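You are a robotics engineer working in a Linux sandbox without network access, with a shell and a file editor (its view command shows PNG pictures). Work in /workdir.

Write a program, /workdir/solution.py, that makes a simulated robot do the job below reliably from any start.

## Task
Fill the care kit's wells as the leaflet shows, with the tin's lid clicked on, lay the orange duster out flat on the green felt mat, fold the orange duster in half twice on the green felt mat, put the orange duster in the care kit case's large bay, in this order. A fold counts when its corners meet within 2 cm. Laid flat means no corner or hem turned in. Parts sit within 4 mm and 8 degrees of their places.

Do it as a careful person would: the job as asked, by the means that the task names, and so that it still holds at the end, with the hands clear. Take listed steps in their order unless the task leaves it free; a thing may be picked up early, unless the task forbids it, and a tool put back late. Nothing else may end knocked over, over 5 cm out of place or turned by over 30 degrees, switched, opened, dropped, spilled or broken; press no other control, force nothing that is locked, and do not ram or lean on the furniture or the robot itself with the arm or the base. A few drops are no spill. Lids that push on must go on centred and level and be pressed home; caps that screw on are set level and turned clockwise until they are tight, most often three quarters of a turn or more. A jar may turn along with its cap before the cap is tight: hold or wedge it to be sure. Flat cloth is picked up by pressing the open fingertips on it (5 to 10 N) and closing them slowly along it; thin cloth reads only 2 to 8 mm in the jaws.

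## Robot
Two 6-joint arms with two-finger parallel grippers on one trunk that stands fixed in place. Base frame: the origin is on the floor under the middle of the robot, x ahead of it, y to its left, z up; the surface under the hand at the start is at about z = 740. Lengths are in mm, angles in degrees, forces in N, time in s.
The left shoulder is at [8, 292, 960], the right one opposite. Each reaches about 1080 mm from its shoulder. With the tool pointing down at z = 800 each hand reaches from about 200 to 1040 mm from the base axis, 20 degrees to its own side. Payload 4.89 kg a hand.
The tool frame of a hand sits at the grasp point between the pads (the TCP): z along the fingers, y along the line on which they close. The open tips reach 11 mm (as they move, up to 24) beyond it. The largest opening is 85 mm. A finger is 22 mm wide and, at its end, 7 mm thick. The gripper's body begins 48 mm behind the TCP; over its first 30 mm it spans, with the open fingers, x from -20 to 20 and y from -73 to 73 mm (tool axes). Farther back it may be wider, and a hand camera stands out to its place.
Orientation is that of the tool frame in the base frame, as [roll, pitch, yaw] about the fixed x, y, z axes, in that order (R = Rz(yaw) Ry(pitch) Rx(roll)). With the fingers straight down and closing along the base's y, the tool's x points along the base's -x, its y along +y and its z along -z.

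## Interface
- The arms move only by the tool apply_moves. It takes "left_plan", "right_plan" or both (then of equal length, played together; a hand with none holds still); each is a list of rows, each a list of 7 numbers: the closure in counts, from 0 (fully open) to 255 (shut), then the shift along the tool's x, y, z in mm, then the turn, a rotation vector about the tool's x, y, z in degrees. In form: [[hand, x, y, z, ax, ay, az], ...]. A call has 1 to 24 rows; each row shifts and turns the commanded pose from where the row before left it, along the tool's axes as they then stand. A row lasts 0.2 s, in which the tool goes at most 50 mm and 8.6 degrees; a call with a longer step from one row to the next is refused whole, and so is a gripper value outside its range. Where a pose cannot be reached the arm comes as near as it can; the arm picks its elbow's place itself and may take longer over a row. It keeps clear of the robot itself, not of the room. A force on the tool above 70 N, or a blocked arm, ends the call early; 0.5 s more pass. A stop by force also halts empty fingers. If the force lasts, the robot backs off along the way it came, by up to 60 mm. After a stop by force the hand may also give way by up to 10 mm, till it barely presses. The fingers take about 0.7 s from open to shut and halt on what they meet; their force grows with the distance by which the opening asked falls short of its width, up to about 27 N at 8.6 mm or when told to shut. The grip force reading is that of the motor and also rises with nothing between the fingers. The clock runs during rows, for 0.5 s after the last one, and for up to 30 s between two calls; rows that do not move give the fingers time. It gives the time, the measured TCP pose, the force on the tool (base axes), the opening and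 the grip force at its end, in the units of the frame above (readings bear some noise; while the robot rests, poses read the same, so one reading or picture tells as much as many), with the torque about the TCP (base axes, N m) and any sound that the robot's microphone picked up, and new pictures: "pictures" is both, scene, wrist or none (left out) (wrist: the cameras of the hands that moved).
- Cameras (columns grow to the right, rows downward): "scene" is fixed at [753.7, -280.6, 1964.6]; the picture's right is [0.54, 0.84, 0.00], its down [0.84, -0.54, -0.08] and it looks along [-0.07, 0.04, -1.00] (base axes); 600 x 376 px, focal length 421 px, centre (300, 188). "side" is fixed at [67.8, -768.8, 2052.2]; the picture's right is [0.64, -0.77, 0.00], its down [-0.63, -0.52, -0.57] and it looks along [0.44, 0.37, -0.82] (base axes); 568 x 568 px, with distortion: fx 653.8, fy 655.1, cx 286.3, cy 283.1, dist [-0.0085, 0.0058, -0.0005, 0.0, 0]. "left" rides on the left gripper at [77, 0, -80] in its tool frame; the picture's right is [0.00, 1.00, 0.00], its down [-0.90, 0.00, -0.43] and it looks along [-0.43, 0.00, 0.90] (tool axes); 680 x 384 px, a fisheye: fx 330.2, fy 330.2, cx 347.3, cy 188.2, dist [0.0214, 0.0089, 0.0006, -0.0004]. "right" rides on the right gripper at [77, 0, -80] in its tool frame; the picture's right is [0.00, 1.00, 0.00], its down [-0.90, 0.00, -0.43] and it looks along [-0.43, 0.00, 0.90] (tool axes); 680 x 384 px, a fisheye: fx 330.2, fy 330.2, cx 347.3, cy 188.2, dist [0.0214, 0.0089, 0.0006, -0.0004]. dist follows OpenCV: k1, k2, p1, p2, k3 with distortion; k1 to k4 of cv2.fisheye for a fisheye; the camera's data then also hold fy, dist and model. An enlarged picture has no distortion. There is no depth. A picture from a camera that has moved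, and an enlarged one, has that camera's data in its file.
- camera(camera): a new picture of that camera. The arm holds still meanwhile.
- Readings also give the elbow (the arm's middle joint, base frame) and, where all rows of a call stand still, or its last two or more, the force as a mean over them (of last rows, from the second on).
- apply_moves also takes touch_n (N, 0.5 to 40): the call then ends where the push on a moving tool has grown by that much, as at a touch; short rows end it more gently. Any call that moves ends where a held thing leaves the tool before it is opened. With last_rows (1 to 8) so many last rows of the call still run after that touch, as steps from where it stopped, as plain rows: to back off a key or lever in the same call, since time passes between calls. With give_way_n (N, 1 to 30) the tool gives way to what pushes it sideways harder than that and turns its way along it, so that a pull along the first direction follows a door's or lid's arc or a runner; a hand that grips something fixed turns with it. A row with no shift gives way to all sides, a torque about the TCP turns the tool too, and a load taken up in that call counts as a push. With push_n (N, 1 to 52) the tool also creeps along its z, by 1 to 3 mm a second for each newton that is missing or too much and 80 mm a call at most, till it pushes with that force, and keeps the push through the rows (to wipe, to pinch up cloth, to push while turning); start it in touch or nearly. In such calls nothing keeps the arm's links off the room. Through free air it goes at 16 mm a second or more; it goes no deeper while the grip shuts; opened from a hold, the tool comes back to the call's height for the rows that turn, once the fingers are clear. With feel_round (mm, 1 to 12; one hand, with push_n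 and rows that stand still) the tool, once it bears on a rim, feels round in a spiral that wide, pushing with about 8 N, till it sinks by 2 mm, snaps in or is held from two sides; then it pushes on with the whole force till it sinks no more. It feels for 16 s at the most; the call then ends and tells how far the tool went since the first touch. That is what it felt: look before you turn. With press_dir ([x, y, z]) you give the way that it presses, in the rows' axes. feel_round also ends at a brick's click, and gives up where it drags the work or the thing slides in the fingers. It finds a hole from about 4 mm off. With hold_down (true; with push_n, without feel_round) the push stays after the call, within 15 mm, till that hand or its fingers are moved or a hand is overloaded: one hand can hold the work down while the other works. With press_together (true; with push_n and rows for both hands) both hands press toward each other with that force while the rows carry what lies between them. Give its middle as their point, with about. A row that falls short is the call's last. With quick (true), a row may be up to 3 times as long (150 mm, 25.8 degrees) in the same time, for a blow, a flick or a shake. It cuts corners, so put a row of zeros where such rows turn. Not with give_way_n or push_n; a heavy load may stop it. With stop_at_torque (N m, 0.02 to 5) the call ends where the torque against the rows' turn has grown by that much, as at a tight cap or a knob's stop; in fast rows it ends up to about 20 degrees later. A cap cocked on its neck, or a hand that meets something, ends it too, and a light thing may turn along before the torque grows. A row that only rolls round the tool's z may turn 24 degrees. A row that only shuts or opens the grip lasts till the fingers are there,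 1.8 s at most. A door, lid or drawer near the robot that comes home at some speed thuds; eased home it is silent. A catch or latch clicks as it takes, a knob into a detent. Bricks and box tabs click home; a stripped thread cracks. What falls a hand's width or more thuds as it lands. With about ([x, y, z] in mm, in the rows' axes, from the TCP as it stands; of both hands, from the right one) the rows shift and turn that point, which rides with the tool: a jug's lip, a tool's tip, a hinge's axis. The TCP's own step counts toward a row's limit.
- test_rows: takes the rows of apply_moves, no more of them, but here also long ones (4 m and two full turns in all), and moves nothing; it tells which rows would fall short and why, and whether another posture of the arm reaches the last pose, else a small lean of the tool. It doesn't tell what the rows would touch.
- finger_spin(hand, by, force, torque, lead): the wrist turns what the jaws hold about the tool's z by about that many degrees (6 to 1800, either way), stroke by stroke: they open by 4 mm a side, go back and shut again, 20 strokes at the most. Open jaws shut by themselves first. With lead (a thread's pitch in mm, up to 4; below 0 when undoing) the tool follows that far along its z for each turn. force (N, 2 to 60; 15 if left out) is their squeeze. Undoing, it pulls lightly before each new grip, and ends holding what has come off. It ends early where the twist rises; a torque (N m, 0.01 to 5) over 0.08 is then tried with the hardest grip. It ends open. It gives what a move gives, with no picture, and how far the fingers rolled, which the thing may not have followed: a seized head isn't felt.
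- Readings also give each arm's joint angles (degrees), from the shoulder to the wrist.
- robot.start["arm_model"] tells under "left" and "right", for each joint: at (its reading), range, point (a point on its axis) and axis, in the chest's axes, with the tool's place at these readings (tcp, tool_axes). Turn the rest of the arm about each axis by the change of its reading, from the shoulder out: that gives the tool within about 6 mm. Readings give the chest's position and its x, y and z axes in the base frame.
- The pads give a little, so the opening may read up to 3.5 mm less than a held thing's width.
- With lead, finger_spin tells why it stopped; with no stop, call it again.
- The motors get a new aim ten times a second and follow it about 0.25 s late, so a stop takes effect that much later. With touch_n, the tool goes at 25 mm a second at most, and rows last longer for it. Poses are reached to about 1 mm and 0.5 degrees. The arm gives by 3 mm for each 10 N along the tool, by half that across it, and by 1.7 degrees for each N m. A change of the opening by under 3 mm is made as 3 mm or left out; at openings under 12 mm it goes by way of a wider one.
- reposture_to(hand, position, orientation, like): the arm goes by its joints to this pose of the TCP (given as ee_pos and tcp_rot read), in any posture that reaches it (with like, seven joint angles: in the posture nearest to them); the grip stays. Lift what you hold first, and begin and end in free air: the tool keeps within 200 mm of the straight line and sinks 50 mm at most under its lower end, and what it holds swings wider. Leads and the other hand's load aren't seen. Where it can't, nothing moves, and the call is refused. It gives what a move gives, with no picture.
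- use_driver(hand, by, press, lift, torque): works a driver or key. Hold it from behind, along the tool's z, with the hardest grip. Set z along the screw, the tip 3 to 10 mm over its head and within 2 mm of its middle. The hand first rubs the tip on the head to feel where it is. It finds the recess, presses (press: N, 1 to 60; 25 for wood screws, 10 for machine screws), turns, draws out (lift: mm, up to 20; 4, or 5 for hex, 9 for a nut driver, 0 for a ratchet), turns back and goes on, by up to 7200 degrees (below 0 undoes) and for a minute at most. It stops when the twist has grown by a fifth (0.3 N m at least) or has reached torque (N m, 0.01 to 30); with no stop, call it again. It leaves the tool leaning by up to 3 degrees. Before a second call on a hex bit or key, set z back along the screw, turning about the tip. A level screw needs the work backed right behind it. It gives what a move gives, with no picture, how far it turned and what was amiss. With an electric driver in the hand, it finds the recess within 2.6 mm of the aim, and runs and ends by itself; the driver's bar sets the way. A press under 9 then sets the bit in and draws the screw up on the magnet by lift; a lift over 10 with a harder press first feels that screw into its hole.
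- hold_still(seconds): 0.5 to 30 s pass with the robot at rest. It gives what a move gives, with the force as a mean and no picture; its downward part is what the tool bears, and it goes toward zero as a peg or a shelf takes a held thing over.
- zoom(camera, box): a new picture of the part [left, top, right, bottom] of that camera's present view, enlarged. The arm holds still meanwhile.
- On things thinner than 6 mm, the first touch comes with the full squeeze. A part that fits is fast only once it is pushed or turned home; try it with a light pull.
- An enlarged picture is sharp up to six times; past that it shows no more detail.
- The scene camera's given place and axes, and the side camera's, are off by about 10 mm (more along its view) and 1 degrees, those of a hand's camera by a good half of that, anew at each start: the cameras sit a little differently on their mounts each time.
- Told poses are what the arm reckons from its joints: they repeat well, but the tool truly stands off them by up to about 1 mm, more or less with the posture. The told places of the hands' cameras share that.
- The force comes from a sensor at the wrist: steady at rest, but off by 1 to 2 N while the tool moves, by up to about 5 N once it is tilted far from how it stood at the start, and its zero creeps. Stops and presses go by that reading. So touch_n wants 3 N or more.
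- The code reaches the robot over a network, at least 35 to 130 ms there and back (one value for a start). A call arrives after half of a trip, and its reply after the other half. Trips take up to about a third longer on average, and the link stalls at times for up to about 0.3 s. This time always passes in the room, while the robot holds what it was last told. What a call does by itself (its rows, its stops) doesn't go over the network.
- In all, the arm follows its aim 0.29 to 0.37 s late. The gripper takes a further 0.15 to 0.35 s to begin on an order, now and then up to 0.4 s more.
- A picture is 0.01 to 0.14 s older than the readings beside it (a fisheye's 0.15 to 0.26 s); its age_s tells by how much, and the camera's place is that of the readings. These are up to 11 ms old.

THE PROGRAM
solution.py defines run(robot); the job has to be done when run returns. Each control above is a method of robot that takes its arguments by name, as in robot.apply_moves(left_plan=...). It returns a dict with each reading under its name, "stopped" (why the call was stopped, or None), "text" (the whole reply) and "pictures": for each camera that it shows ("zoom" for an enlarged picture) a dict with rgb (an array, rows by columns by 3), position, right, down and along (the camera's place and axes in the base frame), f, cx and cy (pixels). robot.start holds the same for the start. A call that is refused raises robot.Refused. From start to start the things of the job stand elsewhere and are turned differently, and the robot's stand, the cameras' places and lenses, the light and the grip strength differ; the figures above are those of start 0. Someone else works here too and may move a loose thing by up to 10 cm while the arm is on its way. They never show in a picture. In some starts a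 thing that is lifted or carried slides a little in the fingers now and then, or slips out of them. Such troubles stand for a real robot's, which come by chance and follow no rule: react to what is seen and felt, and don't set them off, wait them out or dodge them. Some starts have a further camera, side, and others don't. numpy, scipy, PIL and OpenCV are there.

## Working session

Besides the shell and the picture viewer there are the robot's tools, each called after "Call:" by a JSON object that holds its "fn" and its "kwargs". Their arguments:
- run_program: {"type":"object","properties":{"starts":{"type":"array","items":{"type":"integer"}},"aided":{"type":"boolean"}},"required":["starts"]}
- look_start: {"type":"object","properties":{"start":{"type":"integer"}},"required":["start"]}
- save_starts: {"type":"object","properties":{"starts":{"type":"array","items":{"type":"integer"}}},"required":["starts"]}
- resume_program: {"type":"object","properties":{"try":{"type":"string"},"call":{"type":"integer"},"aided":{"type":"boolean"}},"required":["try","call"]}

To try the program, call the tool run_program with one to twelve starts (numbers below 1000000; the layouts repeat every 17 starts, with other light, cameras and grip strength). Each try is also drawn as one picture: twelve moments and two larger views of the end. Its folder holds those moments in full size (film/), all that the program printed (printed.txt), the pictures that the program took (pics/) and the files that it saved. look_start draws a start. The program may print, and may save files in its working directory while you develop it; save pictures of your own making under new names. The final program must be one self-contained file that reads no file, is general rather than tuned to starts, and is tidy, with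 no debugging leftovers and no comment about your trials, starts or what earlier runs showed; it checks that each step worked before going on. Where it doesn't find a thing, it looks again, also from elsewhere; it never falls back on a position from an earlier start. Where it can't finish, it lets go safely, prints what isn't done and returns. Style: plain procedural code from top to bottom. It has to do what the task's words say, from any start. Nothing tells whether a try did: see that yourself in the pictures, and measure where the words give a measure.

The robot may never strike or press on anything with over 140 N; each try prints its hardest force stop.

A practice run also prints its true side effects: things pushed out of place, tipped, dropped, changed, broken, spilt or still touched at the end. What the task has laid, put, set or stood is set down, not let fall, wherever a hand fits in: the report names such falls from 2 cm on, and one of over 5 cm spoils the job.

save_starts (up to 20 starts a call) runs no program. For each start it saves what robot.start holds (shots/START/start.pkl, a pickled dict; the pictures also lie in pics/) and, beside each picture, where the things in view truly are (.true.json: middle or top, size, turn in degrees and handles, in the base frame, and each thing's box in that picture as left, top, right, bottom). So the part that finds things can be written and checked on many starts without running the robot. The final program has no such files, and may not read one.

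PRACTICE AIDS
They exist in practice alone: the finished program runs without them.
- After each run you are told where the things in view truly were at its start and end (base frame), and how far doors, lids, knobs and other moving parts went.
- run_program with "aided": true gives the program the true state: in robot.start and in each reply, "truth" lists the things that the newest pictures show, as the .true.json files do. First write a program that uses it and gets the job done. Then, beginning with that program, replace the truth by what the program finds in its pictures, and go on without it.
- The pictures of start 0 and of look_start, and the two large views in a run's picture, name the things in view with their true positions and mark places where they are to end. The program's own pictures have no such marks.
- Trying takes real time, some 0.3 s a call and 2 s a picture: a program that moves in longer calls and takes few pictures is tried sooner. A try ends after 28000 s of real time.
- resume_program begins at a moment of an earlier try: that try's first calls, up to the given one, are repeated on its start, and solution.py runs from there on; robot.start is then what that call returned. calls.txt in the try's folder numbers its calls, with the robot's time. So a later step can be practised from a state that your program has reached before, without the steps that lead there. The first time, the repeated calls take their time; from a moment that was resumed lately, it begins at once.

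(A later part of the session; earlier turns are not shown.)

```bash
cd /workdir/dev; cat p2_camera.py p3_mat.py p4_parts.py
```

```text
# ---------------------------------------------------------------- cameras

CAMERA_PLACE = vec(77, 0, -80)
CAMERA_AXES = np.array([[0, -0.903, -0.43], [1, 0, 0], [0, -0.43, 0.903]])


def take(camera, box=None):
    """A new picture, or an enlarged part of the camera's view."""
    if box is None:
        picture = W["robot"].camera(camera=camera)["pictures"][camera]
    else:
        picture = W["robot"].zoom(camera=camera, box=[int(round(side)) for side in box])["pictures"]["zoom"]
    return dict(picture, camera=camera, gap=gap(camera) if camera in HANDS else None)


def frame(picture, mount=None):
    """The camera's place and axes (as columns), corrected by what is known of its mount."""
    if mount is None:
        mount = W["mount"].get(picture["camera"], np.zeros(6))
    axes = np.column_stack([picture["right"], picture["down"], picture["along"]])
    return picture["position"] + axes @ mount[:3], axes @ Rotation.from_rotvec(mount[3:], degrees=True).as_matrix()


def lens(picture, radius):
    """Distorted radius for a ray's angle off the axis (fisheye) or its tangent (other lenses)."""
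    k = picture.get("dist")
    if k is None:
        return radius
    r2 = radius * radius
    if picture["model"] == "fisheye":
        return radius * (1 + r2 * (k[0] + r2 * (k[1] + r2 * (k[2] + r2 * k[3]))))
    return radius * (1 + r2 * (k[0] + r2 * (k[1] + r2 * k[4])))


def project(picture, points, mount=None):
    """Pixel positions of points given in the base frame."""
    place, axes = frame(picture, mount)
    local = (np.asarray(points, float) - place) @ axes
    across = np.maximum(np.hypot(local[..., 0], local[..., 1]), 1e-9)
    if picture.get("model") == "fisheye":
        radius = np.arctan2(across, local[..., 2])
    else:
        radius = np.minimum(across / np.maximum(local[..., 2], 1e-3), 3.0)
    scale = lens(picture, radius) / across
    return np.stack([picture["cx"] + picture["f"] * scale * local[..., 0],
                     picture["cy"] + picture.get("fy", picture["f"]) * scale * local[..., 1]], -1)


def rays(picture, pixels):
    """The camera's place and the unit directions in which it sees these pixels."""
    place, axes = frame(picture)
    pixels = np.asarray(pixels, float)
    x = (pixels[..., 0] - picture["cx"]) / picture["f"]
    y = (pixels[..., 1] - picture["cy"]) / picture.get("fy", picture["f"])
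    seen = np.maximum(np.hypot(x, y), 1e-9)
    radius = seen.copy()
    for _ in range(6):
        radius = radius * seen / lens(picture, radius)
    angle = radius if picture.get("model") == "fisheye" else np.arctan(radius)
    local = np.stack([np.sin(angle) * x / seen, np.sin(angle) * y / seen, np.cos(angle)], -1)
    return place, local @ axes.T


def on_level(picture, pixels, z):
    place, directions = rays(picture, pixels)
    return place + directions * ((z - place[2]) / np.minimum(directions[..., 2:], -1e-3))


def grid(centre, half, cell):
    """Level points around the centre; rows run along x and columns along y."""
    half = np.broadcast_to(half, 2)
    x, y = (np.arange(-h, h + cell / 2, cell) for h in half)
    return np.stack(np.broadcast_arrays(centre[0] + x[:, None], centre[1] + y[None, :], centre[2]), -1)


def sample(image, pixels):
    """The image's values at any array of pixel positions."""
    flat = pixels.reshape(-1, 2).astype(np.float32)
    table = np.vstack([flat, np.zeros((256 - len(flat) % 256, 2), np.float32)]).reshape(-1, 256, 2)
    values = cv2.remap(image, table, None, cv2.INTER_LINEAR, borderMode=cv2.BORDER_REPLICATE)
    return values.reshape(-1, *image.shape[2:])[:len(flat)].reshape(*pixels.shape[:-1], *image.shape[2:])


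def in_view(picture, pixels):
    """Which pixels lie in the picture and clear of the hand's own fingers."""
    rows, columns = picture["rgb"].shape[:2]
    u, v = pixels[..., 0], pixels[..., 1]
    inside = (u > 2) & (u < columns - 3) & (v > 2) & (v < rows - 3)
    return inside & (sample(fingers(picture), pixels) == 0)


def fingers(picture):
    if "fingers" not in picture:
        plain = picture.get("model") != "fisheye"
        picture["fingers"] = np.zeros(picture["rgb"].shape[:2], np.uint8) if plain else finger_mask(picture)
    return picture["fingers"]


def finger_mask(picture):
    """The part of a hand's picture that its fingers and the lens's rim may cover."""
    rows, columns = picture["rgb"].shape[:2]
    mask = np.zeros((rows, columns), np.uint8)
    place, axes = frame(picture, np.zeros(6))
    tool = axes @ CAMERA_AXES.T
    tcp = place - tool @ CAMERA_PLACE
    inner, tip = picture["gap"] / 2, tip_length(picture["gap"])
    for side in (-1, 1):
        for (y0, y1), (z0, z1), x in (((inner, inner + 8), (tip, tip - 40), 11),
                                      ((inner + 6, inner + 14), (tip - 18, tip - 45), 11),
                                      ((inner + 4, max(inner + 32, 55)), (tip - 44, -70), 19)):
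            block = [(a, side * b, c) for a in (-x, x) for b in (y0, y1) for c in (z0, z1)]
            outline = cv2.convexHull(project(picture, tcp + np.array(block) @ tool.T).astype(np.int32))
            cv2.fillConvexPoly(mask, outline, 255)
    mask[rows - 8:] = 255
    v, u = np.mgrid[:rows, :columns]
    mask[np.hypot(u - picture["cx"], v - picture["cy"]) > 1.08 * picture["f"]] = 255
    return cv2.dilate(mask, np.ones((7, 7) if picture["camera"] in W["mount"] else (41, 41), np.uint8))


# ---------------------------------------------------------------- seeing the mat and the case

TABLE, MAT_TOP, MAT_HALF = 740.0, 742.0, 184.8
# The case in its own axes: x across it, y from the wells toward the large bay, z up from its underside.
FLOOR, FOAM, RIM = 6.0, 20.0, 26.0
CASE = (0.0, 0.0, 95.0, 169.0)
INSERT = (0.0, -87.7, 88.0, 74.9)
BAY = (0.0, 78.0, 87.0, 83.0)
WELLS = {"tin": (-52.6, -124.4, 27, 27), "brush": (37.0, -132.8, 41, 16.5), "slicker": (34.3, -86.9, 43, 12),
         "eraser": (22.5, -40.3, 10, 20), "dauber": (65.2, -39.4, 15.4, 15.4), "dye": (-19.3, -40.9, 14.4, 14.4),
         "oil": (-64.3, -54.7, 16.9, 16.9)}


def colours(picture):
    """The picture with its colour cast and exposure evened out, so that the table is mid grey."""
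    gain = W["gain"].get(picture["camera"], np.ones(3) / 255)
    return cv2.GaussianBlur(picture["rgb"].astype(np.float32), (3, 3), 0.6) * gain.astype(np.float32)


def greenness(rgb):
    return (rgb[..., 1] - np.maximum(rgb[..., 0], rgb[..., 2])) / (rgb[..., 1] + 0.05)


def placed(place, points):
    """Points of a thing in the base frame; its place is x, y, z and yaw."""
    return place[:3] + np.asarray(points, float) @ spin(UP, place[3]).T


def rectangle(box, z, spacing):
    """Points along the sides of a level rectangle (middle x, y and half sizes), and the outward direction at each."""
    points, outward = [], []
    for side in range(4):
        out, across = heading(90 * side), heading(90 * side + 90)
        depth, length = box[2 + side % 2], box[3 - side % 2] - 3
        for place in np.linspace(-length, length, int(2 * length / spacing) + 2):
            points.append(vec(box[0], box[1], z) + depth * out + place * across)
            outward.append(out)
    return np.array(points), np.array(outward)


def outlines(thing, picture):
    """A thing's edges in its own axes, their outward directions, and a picture that gets darker across them."""
    rgb = colours(picture)
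    if thing == "mat":
        return [(*rectangle((0, 0, MAT_HALF, MAT_HALF), 0, 6), 2 * np.maximum(-0.02, greenness(rgb)) * rgb[..., 1])]
    eye = (picture["position"] - W["case"][:3]) @ spin(UP, W["case"][3])
    wells = [rectangle(box, FOAM, 4) for name, box in WELLS.items() if name not in W["filled"]]
    points, outward = rectangle(INSERT, RIM, 4)
    behind_rim = np.sum((eye - points) * outward, 1) > -10
    inner = [np.vstack(both) for both in zip((points[behind_rim], outward[behind_rim]), *wells)]
    points, outward = rectangle(CASE, RIM, 6)
    over_rim = np.sum((eye - points) * outward, 1) < 0
    return [(*inner, -np.log(rgb[..., 0] + 0.03)), (points[over_rim], outward[over_rim], 2 * np.minimum(0.2, rgb[..., 0] - rgb[..., 2]))]


def find_edges(picture, feature, points, outward, reach):
    """Where the feature falls most steeply across an outline: which points, their pixels and normals."""
    middle = project(picture, points)
    tangent = project(picture, points + np.cross(UP, outward)) - middle
    normal = tangent[:, ::-1] * (1, -1) / np.maximum(np.linalg.norm(tangent, axis=1, keepdims=True), 1e-9)
    normal *= np.sign(np.sum(normal * (project(picture, points + outward) - middle), 1, keepdims=True))
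    steps = np.arange(-reach - 2, reach + 2.1, 0.5)
    pixels = middle[:, None] + steps[:, None] * normal[:, None]
    profile = sample(feature, pixels)
    fall = profile[:, :-6] - profile[:, 6:]
    rows, best = np.arange(len(points)), fall[:, 1:-1].argmax(1) + 1
    before, peak, after = (fall[rows, best + k] for k in (-1, 0, 1))
    place = steps[best + 3] + 0.25 * (after - before) / np.maximum(2 * peak - before - after, 1e-6)
    good = (peak > 0.08) & (peak >= np.maximum(before, after)) & in_view(picture, pixels[rows, best + 3])
    return good, (middle + place[:, None] * normal)[good], normal[good]


def fit_outlines(sights, reaches, remount=False):
    """Fits the places of the mat and the case, and on request the camera's mount, to their edges.

    A sight is a thing's name and a picture. Returns the share of the edges in view that fit."""
    hand = sights[0][1]["camera"]
    start = np.concatenate([W["mount"].get(hand, np.zeros(6)), W["mat place"], W["case"]])
    spread = np.concatenate([vec(8, 8, 8, 1, 1, 1) * remount, (30, 30, 0, 2), (4, 4, 0.5 * remount, 2)])
    slots = {"mat": slice(6, 10), "case": slice(10, 14)}
    models = [(slots[thing], picture, *outline) for thing, picture in sights for outline in outlines(thing, picture)]

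    def misses(change):
        values = start + change * spread
        return np.concatenate([change] + [
            np.sum((project(picture, placed(values[slot], points[good]), values[:6]) - pixels) * normal, 1)
            for (slot, picture, points, _, _), (good, pixels, normal) in zip(models, edges)])

    change, values = np.zeros(14), start
    for reach in reaches:
        edges, in_sight = [], 0
        for slot, picture, points, outward, feature in models:
            points, outward = placed(values[slot], points), outward @ spin(UP, values[slot][3]).T
            edges.append(find_edges(picture, feature, points, outward, reach))
            in_sight += in_view(picture, project(picture, points)).sum()
        change = least_squares(misses, change, loss="cauchy", f_scale=max(0.4, reach / 8), max_nfev=20).x
        values = start + change * spread
        W["mount"][hand] = values[:6]
    W["mat place"], W["case"] = values[slots["mat"]], values[slots["case"]]
    W["mat"] = W["mat place"][:3]
    return np.sum(np.abs(misses(change)[14:]) < 1.2) / max(in_sight, 60)


def top_view(pictures, cells, feature):
    """The mean over the pictures of a feature at these points, and whether any of them shows the point."""
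    total, views = 0.0, 0
    for picture in pictures:
        pixels = project(picture, cells)
        seen = in_view(picture, pixels)
        total, views = total + seen * sample(feature(picture).astype(np.float32), pixels), views + seen
    return total / np.maximum(views, 1), views > 0


def search_mat(pictures):
    """The middle of the green square that these pictures show, or None."""
    cells = grid(vec(700, 0, MAT_TOP), (600, 800), 8.0)
    green = np.minimum(1.0, 1.5 * top_view(pictures, cells, lambda picture: greenness(colours(picture)) > 0.14)[0])
    side = int(2 * MAT_HALF / 8)
    inside = cv2.blur(green, (side, side))
    score = 2 * inside * side ** 2 - cv2.blur(green, (side + 8, side + 8)) * (side + 8) ** 2
    best = np.unravel_index(score.argmax(), score.shape)
    return cells[best] if inside[best] > 0.45 else None


def balance(camera, pictures):
    """Takes a camera's colour cast and exposure from the table round the mat."""
    points = W["mat"] + rectangle((0, 0, MAT_HALF + 20, MAT_HALF + 20), 0, 8)[0]
    table = np.vstack([sample(p["rgb"], project(p, points))[in_view(p, project(p, points))] for p in pictures])
    grey = table[np.ptp(table, axis=1) < 0.3 * table.max(1)]
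    if len(grey) > 20:
        W["gain"][camera] = 0.5 / np.median(grey, 0)


def search_case(pictures):
    """The place of the dark insert with the light bay beside it, or None."""
    def contrast(picture):
        rgb = colours(picture)
        dark = (rgb.max(-1) < 0.4) & (rgb[..., 0] > rgb[..., 1]) & (rgb[..., 1] - rgb[..., 2] < 0.045)
        return 1.0 * dark - ((rgb[..., 1] > 0.4) & (rgb[..., 1] > 1.15 * rgb[..., 2]) & (rgb[..., 0] > rgb[..., 1]))

    cells = grid(at_height(W["mat"] - (0, 330, 0), TABLE + FOAM), (360, 420), 4.0)
    view = top_view(pictures, cells, contrast)[0].astype(np.float32)
    best = (0.0, None)
    for yaw in range(0, 360, 4):
        x, y, _ = np.moveaxis(grid(np.zeros(3), 196, 4.0) @ spin(UP, yaw), -1, 0)
        insert = (np.abs(x) < INSERT[2]) & (np.abs(y - INSERT[1]) < INSERT[3])
        pattern = np.float32(2.0 * insert - ((np.abs(x) < 95) & (np.abs(y) < 169)))
        score = cv2.filter2D(view, -1, pattern, borderType=cv2.BORDER_CONSTANT) / np.abs(pattern).sum()
        peak = np.unravel_index(score.argmax(), score.shape)
        if score[peak] > best[0]:
            best = (score[peak], vec(*cells[peak][:2], TABLE, yaw))
    W['dbg']=best[0]
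    return best[1] if best[0] > 0.4 else None


# ---------------------------------------------------------------- seeing the parts

# Redness, yellowness and lightness of each colour, and how much each of them varies.
PALETTE = {
    "table": (0, 0, 0, 0.012, 0.012, 0.35), "mat": (-0.11, 0.08, -0.3, 0.015, 0.012, 0.2),
    "duster": (0.21, 0.15, -0.1, 0.045, 0.03, 0.45), "floor": (0.14, 0.09, -0.4, 0.03, 0.02, 0.4),
    "pine": (0.08, 0.13, 0.35, 0.03, 0.03, 0.25),
    "steel": (0.01, 0.015, -0.3, 0.02, 0.02, 0.5), "wax": (0.05, 0.17, 0.3, 0.03, 0.045, 0.17),
    "shade": (-0.08, 0.06, -1.0, 0.05, 0.035, 0.35), "green": (-0.13, 0.09, -0.3, 0.03, 0.022, 0.25),
    "print": (-0.05, 0.04, 0.15, 0.03, 0.02, 0.25), "bristles": (0.02, 0.015, -1.65, 0.03, 0.02, 0.4),
    "rosewood": (0.235, 0.07, -0.25, 0.05, 0.018, 0.35), "ebony": (0.08, 0.025, -0.95, 0.02, 0.012, 0.3, 0.035, 0, -0.3, 0.013, 0.012, 0.25),
    "band": (0.08, 0.08, 0.05, 0.022, 0.028, 0.28), "shadow": (0, 0, -0.7, 0.013, 0.013, 0.3),
    "blue": (-0.11, -0.15, -0.2, 0.03, 0.035, 0.45), "wool": (0.025, 0.04, -0.35, 0.02, 0.02, 0.35),
    "beech": (0.1, 0.11, -0.05, 0.03, 0.022, 0.35), "red": (0.35, 0.02, -0.8, 0.11, 0.02, 0.3),
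    "label": (0.025, 0.04, -0.1, 0.02, 0.02, 0.35), "black": (0.01, -0.01, -0.75, 0.015, 0.015, 0.5),
    "amber": (0.13, 0.24, -0.15, 0.035, 0.05, 0.35), "white": (0.005, -0.005, 0.55, 0.015, 0.02, 0.18),
}
SURROUNDINGS = ("table", "shadow", "mat", "duster", "floor")

# Each shape is a stack of layers: colour, bottom, top, half length at the bottom and at the top, and
# for those that are not round also half width and place along the length.
SHAPES = {
    "tin": [("steel", 0, 23, 26, 26), ("steel", 23, 30, 24.5, 24.5), ("wax", 30, 30, 23.3, 23.3)],
    "lid": [("shade", 0, 9, 26.2, 26.2), ("green", 9, 9, 26, 26), ("print", 9, 9, 21.2, 21.2),
            ("green", 9, 9, 19.6, 19.6), ("print", 9, 9, 14, 14)],
    "brush": [("bristles", 0, 15.5, 40, 40, 15.5, 0), ("rosewood", 16, 30, 40, 39.5, 15.3, 0)],
    "slicker": [("ebony", 1, 27, 42, 42, 11, 0)] + [("band", 27, 28, 1.7, 1.7, 11.2, 14 * k) for k in range(-2, 3)],
    "eraser": [("blue", 0, 33.5, 19, 19, 9, 0)],
    "dauber": [("wool", 0, 12, 14.3, 14.3), ("beech", 12, 20, 13.3, 13), ("beech", 20, 26, 13, 9),
               ("beech", 26, 50, 8.5, 9.5)],
    "dye": [("red", 0, 16, 13.5, 13.5), ("label", 16, 38, 13.7, 13.7), ("red", 38, 46, 13.5, 13.5),
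            ("red", 46, 54, 13.5, 8), ("black", 55, 68, 10.3, 10.2)],
    "oil": [("amber", 0, 19, 16, 16), ("label", 19, 43, 16.2, 16.2), ("amber", 43, 53, 16, 16),
            ("amber", 53, 61, 16, 8.5), ("white", 62.5, 76, 10.5, 10.4)],
}
HALLMARKS = {"tin": {"wax": 30}, "lid": {"print": 9, "green": 9}, "brush": {"rosewood": 26},
             "slicker": {"ebony": 24, "band": 27}, "eraser": {"blue": 26}, "dauber": {"beech": 30},
             "dye": {"red": 46}, "oil": {"amber": 52}}


def likeness(tints, colour):
    """The probability density of each tint under a colour of the palette."""
    return np.mean([(1 + np.square((tints - mean) / spread).sum(-1) / 8) ** -5.5 / spread.prod()
                    for mean, spread in np.float32(PALETTE[colour]).reshape(-1, 2, 3)], 0)


def evidence(picture, colour):
    """For each pixel, from -1 to 1: how much more it looks like this colour than like the surroundings."""
    if "evidence" not in picture:
        red, green, blue = np.moveaxis(colours(picture), -1, 0)
        total = red + green + blue + 0.15
        tints = np.dstack([(red - green) / total, (green - blue) / total, np.log(total / 1.65)])
        likes = {name: likeness(tints, name) for name in PALETTE}
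        shares = {name: 1 / 3 if name in SURROUNDINGS else 1 / 25 for name in PALETTE}
        rivals = 40 + sum(likes[name] * shares[name] for name in PALETTE)
        picture["evidence"] = {name: np.float16(np.clip(np.log(like / (rivals - like * shares[name])) / 3, -1, 1))
                               for name, like in likes.items()}
    return np.float32(picture["evidence"][colour]) * (fingers(picture) == 0)


def skeleton(name):
    """For each layer of a shape, points round its bottom and its top, in the part's own axes."""
    turn = np.radians(np.arange(7.5, 360, 15))
    ring = np.column_stack([np.cos(turn), np.sin(turn)])
    layers = []
    for _, bottom, top, low, high, *box in SHAPES[name]:
        cuts = [np.sign(ring) * (half - 1.5, box[0] - 1.5) + 1.5 * ring + (box[1], 0) if box else half * ring
                for half in (low, high)]
        layers.append(np.column_stack([np.vstack(cuts), np.repeat((bottom, top), len(ring))]))
    return np.array(layers)


def is_round(name):
    return len(SHAPES[name][0]) == 5


def window(picture, name, points):
    """What is needed to compare a part with the picture near these points, or None if they are out of view."""
    pixels = project(picture, points.reshape(-1, 3))
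    if in_view(picture, pixels).mean() < 0.3:
        return None
    size = np.ptp(pixels, axis=0).max()
    scale = float(np.clip(200 / size, 1.5, 4))
    corner = pixels.min(0) - 0.35 * size
    columns, rows = np.int32((np.ptp(pixels, axis=0) + 0.7 * size) * scale)
    zoom = np.array([[scale, 0, -scale * corner[0]], [0, scale, -scale * corner[1]]])
    maps = [evidence(picture, layer[0]) for layer in SHAPES[name]]
    maps.append(np.maximum(0, np.max([evidence(picture, colour) for colour in HALLMARKS[name]], 0)))
    maps = np.array([cv2.warpAffine(image, zoom, (columns, rows)).ravel() for image in maps])
    return dict(picture=picture, corner=corner, scale=scale, shape=(rows, columns), maps=maps)


def agreement(view, points):
    """Paints a part's layers, far ones first, and sums the evidence that each finds for its colour."""
    canvas = np.zeros(view["shape"], np.uint8)
    pixels = np.int32((project(view["picture"], points) - view["corner"]) * view["scale"] * 16)
    cv2.polylines(canvas, [cv2.convexHull(pixels.reshape(-1, 2))], True, len(points) + 1, len(canvas) // 10, shift=4)
    rise = unit(points[0, -1] - points[0, points.shape[1] // 2 - 1])
    for layer in range(len(points))[::1 if (view["picture"]["position"] - points[-1].mean(0)) @ rise > 0 else -1]:
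        cv2.fillConvexPoly(canvas, cv2.convexHull(pixels[layer]), layer + 1, shift=4)
    covered = np.flatnonzero(canvas)
    layers = canvas.ravel()[covered] - 1
    areas = np.bincount(layers, minlength=len(points) + 1) + 1
    means = np.bincount(layers, view["maps"][layers, covered], len(points) + 1) / areas
    return np.average(means[:-1], weights=np.sqrt(areas[:-1])) - means[-1]


def fit_part(name, pictures, foot, axes, freedoms, first=4.0, last=0.2):
    """Shifts and turns a part along the given freedoms till it agrees best with the pictures.

    A freedom is a shift in mm and a rotation vector in degrees. Returns the score, the foot and the axes."""
    bones = skeleton(name)
    views = [view for view in (window(p, name, foot + bones @ axes.T) for p in pictures) if view]
    if not views:
        return -1.0, foot, axes

    def score(place, turn):
        allowance = 0.17 if name == "lid" else 0  # its green is close to the mat's, which weakens the evidence
        return allowance + np.mean([agreement(view, place + bones @ turn.T) for view in views])

    best, step = score(foot, axes), first
    while step >= last:
        before = best
        for freedom, way in itertools.product(np.array(freedoms, float), (step, -step)):
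            turn = spin(freedom[3:], way) @ axes
            place = foot + way * freedom[:3] + (axes - turn)[:, 2] * SHAPES[name][-1][2] / 2
            value = score(place, turn)
            if value > best:
                best, foot, axes = value, place, turn
        if best == before:
            step /= 2
    return best, foot, axes


def sliding(name):
    return [(1, 0, 0, 0, 0, 0), (0, 1, 0, 0, 0, 0)] + ([] if is_round(name) else [(0, 0, 0, 0, 0, 2)])


def on_mat(point, margin=0.0):
    return np.abs(point - W["mat"])[..., :2].max(-1) < MAT_HALF + margin


def on_table(point, margin=0.0):
    """Whether a place lies on the open part of the table: past its near edge and short of the leaflet."""
    ahead, left = np.moveaxis(point - W["mat"], -1, 0)[:2]
    return (ahead > margin - 222) & (left < 600 - margin) & ((ahead < 88 - margin) | (left < 205 - margin))


def in_case(point, margin=0.0):
    local = (point - W["case"][:3]) @ spin(UP, W["case"][3])
    return (np.abs(local[..., 0]) < CASE[2] + margin) & (np.abs(local[..., 1]) < CASE[3] + margin)


def grounded(point):
    """The point under this one on the table, the mat or the inside of the case."""
    if in_case(point, -6):
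        return at_height(point, W["case"][2] + (FLOOR if (point - W["case"][:3]) @ heading(W["case"][3] + 90) > -9 else FOAM))
    return at_height(point, MAT_TOP if on_mat(point) else TABLE)


def likely_places(name, pictures, centre, half, height=None):
    """The places in a stretch of the table where a part's colours show most; the case is left out unless a height is given."""
    votes = 1.0
    for colour, usual in HALLMARKS[name].items():
        cells = grid(at_height(centre, TABLE + (height or usual)), half, 3.0)
        view = top_view(pictures, cells, lambda picture: np.maximum(evidence(picture, colour), 0))[0]
        votes = votes * cv2.GaussianBlur(view, (0, 0), SHAPES[name][0][3] / 8 + 1)
    votes = votes * on_table(cells) * (height is not None or ~in_case(cells, 5))
    peaks = np.argwhere((votes == ndimage.maximum_filter(votes, 11)) & (votes > 0.15 * votes.max()))
    return [cells[peak] for peak in sorted(map(tuple, peaks), key=lambda peak: -votes[peak])[:5]]


def search_part(name, pictures, centre, half):
    """The best match for an upright part in a stretch of the table: score, foot and axes."""
    matches = [(-1.0, centre, np.eye(3))]
    for place in likely_places(name, pictures, centre, half):
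        tries = [fit_part(name, pictures, grounded(place), spin(UP, yaw), sliding(name), 7, 3)
                 for yaw in ([0] if is_round(name) else range(0, 180, 30))]
        _, foot, axes = max(tries, key=lambda match: match[0])
        along = [(*axes[:, 0], 0, 0, 0)]
        score, foot, axes = fit_part(name, pictures, grounded(foot), axes, along + sliding(name), 14, 0.8)
        if on_table(foot, -4) and not in_case(foot):
            matches.append((score, foot, axes))
    return max(matches, key=lambda match: match[0])


def search_fallen(name, pictures, centre, half):
    """The best match for a part that may lie any way up and on anything: score, foot and axes."""
    height = SHAPES[name][-1][2]
    postures = [spin(UP, yaw) for yaw in ([0] if is_round(name) else range(0, 180, 30))]
    postures += [spin(UP, yaw) @ spin((1, 0, 0), 90) for yaw in range(0, 360, 30) if height > 10]
    postures += [spin(UP, yaw) @ spin((0, 1, 0), 90) for yaw in range(0, 180, 30) if name == "eraser"]
    level, free = np.eye(6)[[0, 1, 5]] * (1, 1, 1, 2, 2, 2), np.eye(6) * (1, 1, 1, 3, 3, 3)
    matches = [(-1.0, centre, np.eye(3))]
    for place, axes in itertools.product(likely_places(name, pictures, centre, half, 25)[:3], postures):
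        foot = at_height(place - axes[:, 2] * height / 2, grounded(place)[2] - (skeleton(name) @ axes.T)[..., 2].min())
        matches.append(fit_part(name, pictures, foot, axes, level, 8, 2))
    matches = [fit_part(name, pictures, foot, axes, level, 2) for _, foot, axes in sorted(matches, key=lambda match: -match[0])[:4]]
    leaning = [fit_part(name, pictures, foot, axes, free, 4, 0.4) for _, foot, axes in matches if len(pictures) > 1]
    matches += [(score - 0.1, foot, axes) for score, foot, axes in leaning]
    return max(matches, key=lambda match: match[0] + 0.05 * match[2][2, 2])


def behind(picture, parts):
    """The picture with these parts (name, foot and axes of each) blanked out like the fingers."""
    mask = fingers(picture).copy()
    for name, foot, axes in parts:
        hull = cv2.convexHull(project(picture, foot + skeleton(name).reshape(-1, 3) @ axes.T).astype(np.int32))
        cv2.fillConvexPoly(mask, hull, 255)
        cv2.polylines(mask, [hull], True, 255, 15)
    return dict(picture, fingers=mask)
```

```bash
cd /workdir/dev; cat p5_kit.py; cat mock.py; cat /tmp/a.py; cat fl.py
```

```text
# ---------------------------------------------------------------- getting to know the table

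SIDE = {"left": 1, "right": -1}
CRUISE = 900.0


def beside_mat(ahead, left, z):
    return at_height(W["mat"] + (ahead, left, 0), z)


def look(hand, point, yaw=0.0, pitch=0.0):
    go(hand, point, yaw, pitch, rest=1)
    return take(hand)


def rise(hand, z=CRUISE):
    point = W["aim"][hand][0]
    if point[2] < z - 1:
        go(hand, at_height(point, z))


def park(hand, busy=None):
    """Takes a hand off to its own side, well away from the place where the other one will be busy."""
    aside = 420 if busy is None else max(420, SIDE[hand] * (busy - W["mat"])[1] + 330)
    point = vec(min(W["mat"][0] - 130, 640), W["mat"][1] + SIDE[hand] * aside, 960)
    if np.linalg.norm(point - W["aim"][hand][0]) > 10:
        rise(hand)
        go(hand, point, 0)


def calibrate(hand):
    """Looks at the mat from four sides and fits the hand camera's mount to it."""
    for attempt in range(3):
        back = 40 * attempt
        pictures = [look(hand, beside_mat(ahead - back, SIDE[hand] * aside, z), SIDE[hand] * yaw)
                    for ahead, aside, z, yaw in ((-70, 20, 1060, 0), (-60, 110, 960, 80), (-110, 120, 900, 0),
                                                 (-60, 110, 960, -80))]
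        balance(hand, pictures)
        if fit_outlines([("mat", picture) for picture in pictures], (36, 14, 5, 3), remount=True) > 0.35:
            return pictures
    raise Unfinished(f"the {hand} camera doesn't make out the mat's edges")


def find_mat(robot):
    pictures = [dict(picture, camera=camera, gap=85) for camera, picture in robot.start["pictures"].items()]
    for left in (300, 0, -300, None):
        middle = search_mat(pictures)
        if middle is not None:
            W["mat"], W["mat place"] = middle, vec(*middle, 0)
            return
        if left is not None:
            glide({hand: [(vec(560, left + SIDE[hand] * 250, 1100), down(0))] for hand in HANDS}, rest=1)
            pictures = [take(camera) for camera in ("scene", *HANDS)]
    raise Unfinished("the green mat isn't found")


def case_point(x, y, z):
    return placed(W["case"], (x, y, z))


def nearest_yaw(hand, point, yaw, period=180.0):
    """Of the yaws that close the fingers along the same line, the one that is easiest on the wrist."""
    middle = azimuth(hand, point)
    return middle + wrap(yaw - middle, period)


def fit_case(picture, holding=None):
    """Fits the case's place to a picture of the right hand. Tells whether the fit is good."""
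    before = W["case"]
    parts = seated_parts() + ([(holding, *in_hand("right"))] if holding else [])
    share = fit_outlines([("case", behind(picture, parts))], (14, 6, 3, 2))
    note("case", share, W["case"] - before)
    return share > 0.42


def find_case(holding=None):
    """Searches the table to the right of the mat for the case, and fits its place closely."""
    pictures = []
    for ahead, left in ((-30, -340), (-110, -250), (-110, -480), (-110, 0)):
        pictures.append(look("right", beside_mat(ahead, left, 1040)))
        place = search_case(pictures)
        if place is not None:
            W["case"] = place
            fit_case(pictures[-1], holding)
            if fit_case(look_into_case(0), holding):
                return
    raise Unfinished("the case isn't found")


def look_into_case(turn):
    point = case_point(0, INSERT[1], 140)
    return look("right", point, nearest_yaw("right", point, W["case"][3], 90) + turn)


def duster_cells(pictures, z=750.0, cell=4.0):
    """The level cells round the mat, and which of them the duster covers."""
    cells = grid(beside_mat(-20, 60, z), (260, 400), cell)
    orange = top_view(pictures, cells, lambda picture: evidence(picture, "duster") > 0)[0] > 0.5
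    labels, count = ndimage.label(ndimage.binary_opening(orange & on_table(cells, -15), iterations=2))
    if not count:
        return cells, labels > 0
    return cells, ndimage.binary_fill_holes(labels == 1 + np.argmax(np.bincount(labels.ravel())[1:]))


def survey():
    """Looks over the table with the left hand; notes where the duster and the loose parts are."""
    park("right")
    rise("left")
    pictures = [look("left", beside_mat(ahead, left, 950)) for ahead, left in
                ((-110, 60), (-130, 200), (-10, 280), (-130, 380), (-30, 480))]
    cells, covered = duster_cells(pictures)
    W["duster"] = cells[covered]
    W["parts"], W["survey"] = {}, pictures
    for name in SHAPES:
        if name not in W["filled"]:
            score, foot, axes = search_part(name, pictures, beside_mat(-20, 200, TABLE), (210, 400))
            note("survey", name, score, foot)
            if score > -0.05:
                W["parts"][name] = (foot, axes)


# ---------------------------------------------------------------- picking up and setting down

# Where each part is gripped: its width there, and the height of the fingertips over its foot.
GRIPS = {"tin": (52, 15.5), "lid": (52, 1.2), "brush": (31, 17), "slicker": (22, 16.5), "eraser": (18, 17),
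         "dauber": (26.5, 12.6), "dye": (27, 28), "oil": (32, 32)}


def body(name, foot, axes):
    return foot + skeleton(name).reshape(-1, 3) @ axes.T


def seated_parts():
    return [(name, seat(name)[0], spin(UP, seat(name)[1])) for name in W["filled"]]


def obstacles(without=None):
    """Points on the leaflet, the case and the parts, which the gripper has to keep clear of."""
    leaflet = [beside_mat(85 + 0.73 * up, left, TABLE + up) for up in range(0, 270, 10) for left in range(200, 640, 10)]
    loose = [body(name, *place) for name, place in W["parts"].items() if name != without]
    rim = placed(W["case"], rectangle(CASE, RIM, 8)[0])
    return np.vstack([leaflet, rim, *loose, *(body(*part) for part in seated_parts())])


def clearance(tips, axes, opening, points):
    """The least sideways distance from these points to a gripper with its fingertips at this place."""
    ahead, aside, up = ((points - tips) @ axes @ down(0)).T
    blocks = ((-3, -11, 11, opening / 2 + 8), (16, -13, 13, opening / 2 + 16), (38, -20, 20, opening / 2 + 34),
              (72, -45, 45, 60), (72, -105, 0, 25))
    return min(np.hypot(np.maximum(0, np.maximum(back - ahead, ahead - front)),
                        np.maximum(0, np.abs(aside) - half))[up > level].min(initial=99)
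               for level, back, front, half in blocks)


def grip_yaw(hand, name):
    """The yaw at which the hand best takes a part, and the room that it then has."""
    foot, axes = W["parts"][name]
    width, height = GRIPS[name]
    points = np.vstack([obstacles(name), W["duster"]])
    middle = azimuth(hand, foot)
    yaws = middle + (np.arange(-150, 151, 10) if is_round(name) else wrap(bearing(axes[:, 0]) - middle + vec(0, 180)))
    rooms = [clearance(foot + height * UP, down(yaw), width + 12, points) for yaw in yaws]
    best = np.argmax([min(room, 15) - abs(yaw - middle) / 30 - 50 * (abs(yaw - middle) > 165)
                      for yaw, room in zip(yaws, rooms)])
    return yaws[best], rooms[best]


def inspect(hand, name):
    """Looks closely at a part where it was last seen, and follows it if it has moved. Tells whether it is there."""
    for _ in range(3):
        foot = W["parts"][name][0]
        picture = look(hand, at_height(foot, 865), grip_yaw(hand, name)[0])
        score, place, axes = search_part(name, [picture], foot, 130)
        score, place, axes = fit_part(name, [picture], place, axes, sliding(name), 1, 0.1)
        note("inspect", name, score, place)
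        if score < 0.05:
            return False
        W["parts"][name] = (place, axes)
        if np.linalg.norm(place - foot) < 20 and abs(grip_yaw(hand, name)[0] - yaw_of(hand)) < 40:
            return True
    return False


def held(hand):
    return -9 < gap(hand) - W["width"] < 4


def in_hand(hand):
    """The foot and the axes of the part that this hand holds."""
    point, axes = pose(hand)
    return point + axes @ W["hold"][0], axes @ W["hold"][1]


def hold_at(foot, yaw):
    """The pose of the hand, at this yaw, that holds the part over this foot point and as upright as it can."""
    axes = W["hold"][1].T
    axes = spin(unit(np.cross(axes[:, 2], -UP)), max(0, lean_of(axes) - 60)) @ axes
    axes = spin(UP, yaw + 90 - bearing(axes[:, 1])) @ axes
    return foot - axes @ W["hold"][0], axes


def pick(hand, name):
    """Grips a part that has just been inspected, and lifts it. Tells whether the hand holds it."""
    foot, axes = W["parts"][name]
    width, height = GRIPS[name]
    yaw, room = grip_yaw(hand, name)
    W["grip"][hand] = counts(width + 12 + np.clip(room - 4, 0, 10))
    glide({hand: [(at_height(foot, 865), down(yaw)), (foot + (SHAPES[name][-1][2] + 38) * UP, down(yaw))]}, rest=1)
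    score, place, axes = fit_part(name, [take(hand)], foot, axes, sliding(name), 1, 0.1)
    note("close", name, score, place - foot, place)
    if score < -0.1 or np.linalg.norm(place - foot) > 4:
        return False
    point = place + (height + tip_length(width)) * UP
    if not move(hand, point, step=5, touch_n=5, rest=1):
        move(hand, point + point - pose(hand)[0])
        set_jaws(hand, 0, 2)
        on_side = name == "slicker" and abs(gap(hand) - SHAPES[name][-1][2]) < 2
        if on_side or -5 < gap(hand) - width < 4:
            offset = down(yaw).T @ (place - pose(hand)[0]) * (1, 0, 1)
            rolled = down(0) @ spin((1, 0, 0), 90 * on_side)
            W["hold"], W["width"] = (offset + on_side * (vec(0, 0, -11) - 14 * rolled[:, 2]), rolled), gap(hand)
            note("picked", name, hand, room, offset)
            del W["parts"][name]
            return True
        set_jaws(hand, width + 16)
    note("missed", name)
    return False


def detour(hand, name, start, goal):
    """A point on the way such that the part passes over few other things, and never off the table."""
    wells = placed(W["case"], grid(vec(*INSERT[:2], 0), INSERT[2:], 10.0).reshape(-1, 3))
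    things = cKDTree(np.vstack([obstacles(), W["duster"], wells])[:, :2])
    vias = [(start + goal) / 2, *(via for via in grid((start + goal) / 2, 320, 40.0).reshape(-1, 3)
                                  if on_table(via, 40) and slack(hand, at_height(via, 890), down(0)) > 12)]

    def cost(via):
        total = 0.0
        for first, last in ((start, via), (via, goal)):
            points = np.linspace(first, last, 30)
            over = things.query(points[:, :2])[0] < SHAPES[name][0][3] + 8
            total += np.linalg.norm(last - first) * (1 + np.mean(5 * over + 20 * ~on_table(points, 25)))
        return total

    return min(vias, key=cost)


def carry(hand, name, foot, yaw):
    """Takes the held part up, across and to a place above this foot point. Tells whether it's still held."""
    start, goal = (at_height(point, 835) for point in (in_hand(hand)[0], foot))
    point, axes = W["aim"][hand]
    first, last = (at_height(point, hold_at(goal, yaw)[0][2]), axes), hold_at(goal, yaw)
    via = detour(hand, name, start, goal)
    halfway = (first[0] + last[0] - start - goal) / 2 + via
    if not glide({hand: [first, (halfway, last[1] if lean_of(axes) > 5 else down((yaw_of(hand) + yaw) / 2)), last]}, step=30):
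        if held(hand):
            return True
    note("LOST", name, hand, pose(hand)[0], take(hand))
    if not held(hand):
        W["lost"] = (name, pose(hand)[0])
    return held(hand)


def relay_spot():
    """The roomiest free place on the mat that both hands reach."""
    cells = grid(W["mat"], MAT_HALF - 50, 15.0).reshape(-1, 3)
    cells = np.array([cell for cell in cells if min(slack(hand, at_height(cell, 890), down(0)) for hand in HANDS) > 12])
    points = np.vstack([obstacles(), W["duster"]])
    rooms = np.array([np.linalg.norm((points - cell)[:, :2], axis=1).min() for cell in cells])
    return cells[np.argmax(np.minimum(rooms, 95) + 0.05 * (cells[:, 1] - cells[:, 0]))]


def set_down(hand, name):
    """Stands the held part on a free place from where the right hand can take it."""
    spot = relay_spot()
    yaw = azimuth(hand, spot)
    if not carry(hand, name, spot, yaw):
        return
    move(hand, *hold_at(spot + (16 if lean_of(W["aim"][hand][1]) < 5 else 45) * UP, yaw))
    move(hand, *hold_at(spot - 6 * UP, yaw), step=1.5, touch_n=4)
    note("set down", name, in_hand(hand)[0] - spot)
    set_jaws(hand, W["width"] + 18)
    shift(hand, -45 * W["aim"][hand][1][:, 2])
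    W["parts"][name] = (spot, spin(UP, yaw))


def stands_level(name):
    foot, axes = W["parts"][name]
    rim = foot + skeleton(name)[0] @ axes.T
    return on_mat(rim, -3).all() or not on_mat(rim, 3).any()


def pick_fallen(hand, name, foot, axes):
    """Grips a part that leans or lies, with the hand tipped so that it can stand the part up. Tells whether it holds it."""
    across = unit(np.cross(axes[:, 2], UP)) if is_round(name) else axes[:, 1]
    if abs(across[2]) > 0.6:
        across = axes[:, 0] if name == "eraser" else axes[:, 2]
    forward = unit(np.cross(across, UP))
    tipped = np.degrees(np.arctan2(axes[:, 2] @ forward, axes[2, 2])) if abs(across @ axes[:, 2]) < 0.5 else 0.0
    pitch = np.clip(abs(tipped) - 35, 0, 58)
    yaw = bearing(forward * np.sign(tipped)) if pitch else nearest_yaw(hand, foot, bearing(forward))
    tool = down(yaw, -pitch)
    shape = body(name, foot, axes)
    middle = foot + axes[:, 2] * min(SHAPES[name][-1][2] / 2, 30 if name != "dauber" else 14)
    tips = middle + 9 * tool[:, 2]
    tips[2] = max(tips[2], shape[:, 2].min() + 1.5 + 11 * np.sin(np.radians(pitch)))
    width = np.ptp(shape @ tool[:, 1])
    point = tips - tip_length(width) * tool[:, 2]
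    W["grip"][hand] = counts(width + 20)
    glide({hand: [(at_height(point - 50 * tool[:, 2], 880), tool), (point - 50 * tool[:, 2], tool)]})
    move(hand, point, step=4, touch_n=5)
    if not -6 < set_jaws(hand, 0, 2) - width < 4:
        set_jaws(hand, width + 20)
        shift(hand, -50 * tool[:, 2])
        return False
    point, tool = pose(hand)
    W["hold"], W["width"] = (tool.T @ (foot - point), tool.T @ axes), gap(hand)
    note("picked fallen", name, tipped, pitch, width)
    return True


def recover(name, near):
    """Finds a part that has slipped out of the fingers or tipped over, and stands it on a free place."""
    hand = "right" if slack("right", at_height(near, 960), down(0)) > 40 or in_case(near, 100) else "left"
    park(other(hand), near)
    W["grip"][hand] = 0.0
    rise(hand)
    for z, half, turns in ((1000, 260, (0,)), (890, 50, (-100, 0, 100))):
        point = at_height(near, z)
        point[0] = min(point[0], W["mat"][0] + (160 if point[1] < W["mat"][1] + 100 else 60))
        pictures = [behind(look(hand, point, azimuth(hand, point) + turn), seated_parts()) for turn in turns]
        score, foot, axes = search_fallen(name, pictures, near, half)
        note("fallen", name, score, foot, axes[:, 2], pictures[-1])
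        near = foot + axes[:, 2] * SHAPES[name][-1][2] / 2
        if score < -0.2:
            return
    if axes[2, 2] > 0.99:
        W["parts"][name] = (foot, spin(UP, bearing(axes[:, 0])))
        if in_case(foot) and pick(hand, name):
            set_down(hand, name)
    elif pick_fallen(hand, name, foot, axes):
        set_down(hand, name)


def uncover_parts():
    """Finds the loose parts; if one is missing or the duster lies against one, the duster is moved first."""
    survey()
    rims = [foot + skeleton(name)[0] @ axes.T for name, (foot, axes) in W["parts"].items()]
    room = min([np.linalg.norm((W["duster"][:, None] - rim)[..., :2], axis=2).min(initial=99) for rim in rims] + [99])
    note("room", room, len(W["parts"]))
    if len(W["duster"]) and W["duster moves"] < 2 and (room < 16 or len(W["parts"]) + len(W["filled"]) < len(SHAPES)):
        W["duster moves"] += 1
        move_duster_aside()
        survey()


def hand_for(name):
    return "right" if slack("right", at_height(W["parts"][name][0], 890), down(0)) > 10 else "left"


def in_the_way(name):
    """The part that has to be moved before the gripper fits round this one; the part itself if there is none."""
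    yaw, room = grip_yaw(hand_for(name), name)
    tips = W["parts"][name][0] + GRIPS[name][1] * UP
    near = [neighbour for neighbour, place in W["parts"].items()
            if neighbour != name and clearance(tips, down(yaw), GRIPS[name][0] + 12, body(neighbour, *place)) < 5]
    return max(near, key=lambda neighbour: grip_yaw(hand_for(neighbour), neighbour)[1], default=name)


def fetch(wanted):
    """Gets a part upright into the right hand, by way of the left one where that is needed."""
    for _ in range(12):
        if "lost" in W:
            recover(*W.pop("lost"))
            continue
        if wanted not in W["parts"]:
            uncover_parts()
        if wanted not in W["parts"]:
            W["lost"] = (wanted, search_fallen(wanted, W["survey"], beside_mat(-20, 200, TABLE), (210, 400))[1])
            continue
        name = in_the_way(wanted)
        hand = hand_for(name)
        park(other(hand), W["parts"][name][0])
        W["grip"][hand] = 0.0
        rise(hand, 865)
        if not inspect(hand, name):
            W["lost"] = (name, W["parts"].pop(name)[0])
            continue
        direct = hand == "right" and name == wanted and stands_level(name)
        if pick(hand, name):
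            if direct and in_hand(hand)[1][2, 2] > 0.9:
                return
            set_down(hand, name)
    raise Unfinished(f"the {wanted} can't be picked up")


# ---------------------------------------------------------------- filling the wells

def seat(name):
    """Where a part's foot belongs, and the yaw at which the hand puts it there."""
    x, y = WELLS["tin" if name == "lid" else name][:2]
    point = case_point(x, y, FLOOR + (23 + W["tin"] if name == "lid" else 0))
    return point, nearest_yaw("right", point, W["case"][3] + (90 if name == "eraser" else 0))


def press(hand, newtons, rows=8, **options):
    play({hand: [W["aim"][hand]] * rows}, push_n=newtons, **options)


def hover(name):
    """Brings the held part over its place, and makes sure that the case is still there."""
    for _ in range(3):
        foot, yaw = seat(name)
        if not carry("right", name, foot, yaw):
            return False
        move("right", *hold_at(foot + 40 * UP, yaw), rest=1)
        if not fit_case(take("right"), name):
            rise("right")
            find_case(name)
        if np.linalg.norm(seat(name)[0] - foot) < 5:
            return True
    return False


def poise(foot, yaw):
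    """Brings the held part to this foot point from above, correcting the arm's error on the way."""
    move("right", *hold_at(foot + 6 * UP, yaw), rest=1)
    shift("right", (foot - in_hand("right")[0]) * (1, 1, 0) - 6 * UP)


def insert(name):
    """Lowers the held part into its well, trying round about till it goes in. Tells whether it did."""
    foot, yaw = seat(name)
    yaw = yaw_of("right") + wrap(yaw - yaw_of("right"), 180)
    mouth = foot[2] + FOAM - FLOOR
    offsets = sorted(itertools.product(np.arange(-4.2, 4.3, 1.4), (0, -1.2, 1.2, -2.4, 2.4)),
                     key=lambda offset: np.hypot(offset[0], 1.6 * offset[1]))
    for offset in offsets[:21]:
        poise(at_height(foot + spin(UP, yaw) @ (*offset, 0), mouth + 8), yaw)
        shift("right", -14 * UP, step=1.5, touch_n=4)
        note("lowered", name, np.round(offset, 1), in_hand("right")[0] - foot)
        if not held("right"):
            W["lost"] = (name, foot)
            return False
        if in_hand("right")[0][2] < mouth - 4.5:
            lowest = max(foot[2] - 1, mouth + 1 - GRIPS[name][1])
            shift("right", (lowest - in_hand("right")[0][2]) * UP, step=2, touch_n=8)
            return True
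        shift("right", 8 * UP)
    return False


def close_tin():
    """Sets the held lid on the tin and presses it. Tells whether it went down over the rim."""
    foot, yaw = seat("lid")
    poise(foot + 14 * UP, yaw_of("right") + wrap(yaw - yaw_of("right"), 180))
    shift("right", -17 * UP, step=1.5, touch_n=4)
    note("lowered", "lid", in_hand("right")[0] - foot, W["clicks"])
    if in_hand("right")[0][2] > foot[2] + 3.5:
        press("right", 20, feel_round=4)
    press("right", 25)
    note("ended", "lid", in_hand("right")[0] - foot, W["clicks"])
    return W["clicks"] > 0 or in_hand("right")[0][2] < foot[2] + 3


def standing_proud(name):
    """Presses on a part's top with the shut fingers. Returns how much higher it is than when it sits home."""
    top = seat(name)[0] + (SHAPES[name][-1][2] + tip_length(0)) * UP
    move("right", top + 22 * UP)
    set_jaws("right", 0)
    move("right", top - 3 * UP, step=2, touch_n=4)
    if name == "lid" or pose("right")[0][2] > top[2] + 4:
        press("right", 35 if name == "lid" else 8)
    excess = pose("right")[0][2] - top[2]
    note("proud", name, excess, W["clicks"])
    rise("right", 865)
    return excess


def fill(name):
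    """Puts a part in its place in the kit, and feels whether it sits home."""
    for _ in range(4):
        fetch(name)
        if not hover(name):
            continue
        if close_tin() if name == "lid" else insert(name):
            set_jaws("right", GRIPS[name][0] + 6)
            excess = standing_proud(name)
            if abs(excess) < 5.5 and (name != "lid" or W["clicks"]):
                W["tin"] = excess + 0.5 if name == "tin" else W["tin"]
                W["filled"].append(name)
                return
            W["parts"][name] = (seat(name)[0] + excess * UP, spin(UP, seat(name)[1]))
            if not pick("right", name):
                W["lost"] = (name, W["parts"].pop(name)[0])
        if "lost" not in W:
            set_down("right", name)
    raise Unfinished(f"the {name} doesn't go into its place")
exec(open('/workdir/dev/off.py').read())
import os; os.makedirs('/tmp/mock',exist_ok=True); os.chdir('/tmp/mock')
exec(open('/workdir/dev/dbg.py').read())
class Mock:
    Refused=RuntimeError
    def __init__(s,start,pics):
        s.start=start; s.r={k:v for k,v in start.items() if k!='pictures'}; s.pics=pics; s.n=0; s.worst={}; s.r['clock']=0
    def apply_moves(s,**k):
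        for h in HANDS:
            rows=k.get(h+'_plan')
            if rows is None: continue
            assert 1<=len(rows)<=24
            p=np.array(s.r[h+'_ee_pos'],float); R=Rotation.from_euler('xyz',s.r[h+'_tcp_rot'],degrees=True).as_matrix()
            for row in rows:
                lim=3 if k.get('quick') else 1
                assert 0<=row[0]<=255 and np.linalg.norm(row[1:4])<=50*lim and np.linalg.norm(row[4:])<=8.6*lim,row
                p=p+R@row[1:4]; R=R@Rotation.from_rotvec(row[4:],degrees=True).as_matrix()
                sl=slack(h,p,R)
                if sl<3: print('REACH',h,(p-W['mat']).round(),round(sl))
            s.r[h+'_ee_pos']=p; s.r[h+'_tcp_rot']=Rotation.from_matrix(R).as_euler('xyz',degrees=True)
            s.r[h+'_finger_gap']=max(2.0,float(np.interp(row[0],[0,40,80,120,160,200,241,255],[85,72.4,58.4,45.2,32.4,18.5,4,0])))
        s.r['clock']+=1; s.r['stopped']=None; s.r['text']=''
        return dict(s.r)
    def camera(s,camera): return dict(s.r,pictures={camera:s.pics[camera]})
def mock(n=2):
    D,T,start=loadcal(n); keepW={k:W[k] for k in('mount','gain','mat','case','mat place')}
    dbegin(Mock(start,{h:[d for d in D if d['camera']==h and d['tag']=='cal'][0] for h in HANDS})); W.update(keepW); W['truth']=T
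def square(c,yaw,hx=130,hy=130):
    k=c+np.array([(hx,hy,0),(-hx,hy,0),(-hx,-hy,0),(hx,-hy,0)])@spin(UP,yaw).T
    return k,np.vstack([np.linspace(a,b,int(np.linalg.norm(a-b)/3),endpoint=False) for a,b in zip(k,np.roll(k,-1,0))])
Mock.hold_still=lambda s,seconds: dict(s.r)
exec(open('/workdir/dev/mock.py').read())
import glob, traceback
ROUNDS=3; TRIES=1; FLIP=1
def show(*a): pass
def cl(*a): pass
def big(*a): pass
def layer_left(o): return False
_g=gap
def gap(h): return max(_g(h),5)
mock(2)
n=0
for f in sorted(glob.glob('/workdir/runs/020_start*/views.pkl')):
    V=pickle.load(open(f,'rb'))
    for v in V[1:2]:
        W.update(v['W']); W['missed']=[]; W['mat place']=vec(*W['mat'],0)
        W['filled']=list(SHAPES); W['parts']={}
        W['robot'].r.pics={p['camera']:p for p in v['pictures']}
        t=time.time()
        try:
            W["in the way"]=obstacles()
            outline,creased=view_duster()
            merit,inward,grips=best_hem(outline,creased)
            print(f.split('/')[3],W['mat'],round(area(outline)/270**2,2),round(merit,2),flush=True)
            if grips: lay_by_hem(inward,grips)
        except Exception: traceback.print_exc()
    n+=1
    for c in range(4):
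        k,o=square(beside_mat(-35,25,745),5,135,135)
        o=o[np.linalg.norm(o-k[c],axis=1)>18]
        view_duster(); print('smooth',smooth_corner(o,k),end=' ')
    print('fold1');view_duster(); fold_first(k)
    k,o=square(beside_mat(max(-85,522-W["mat"][0]),42,745),0,68,135)
    print('fold2');view_duster(); fold_second(k)
    k,o=square(beside_mat(-85,110,745),0,68,68)
    print('bay');view_duster(); put_in_bay(k); duster_at_case()
import sys,re,ast,numpy as np,itertools
for d in sys.argv[1:]:
    L=open(d+'/log.txt').read().splitlines()
    n=sum('flat?' in l for l in L)
    print('==',d.split('/')[-1],'rounds',n,'|',L[-2][:60])
    idx=[i for i,l in enumerate(L) if 'measured' in l]
    if not idx: continue
    last=None
    for l in L[idx[0]-1:]:
        if l.startswith('   cloth'):
            c=np.array(ast.literal_eval(re.search(r'\[\[.*\]\]',l).group(0)),float)
            sp=max(np.linalg.norm((a-b)[:2]) for a,b in itertools.combinations(c,2))
            if sp<150: print('      ',(c-c.mean(0)*(1,1,0)).round().astype(int).tolist(),'spread',round(sp))
            else: print('      ',c.astype(int).tolist())
        elif any(k in l for k in('measured','caught','STROKES','EDGE','laid','stroked','in bay','SHORT','BRING','opened','over bay','stopped"')):
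            l=re.sub(r'^\[\d+/\d+ ','[',l); print('  ',l[:150])
```

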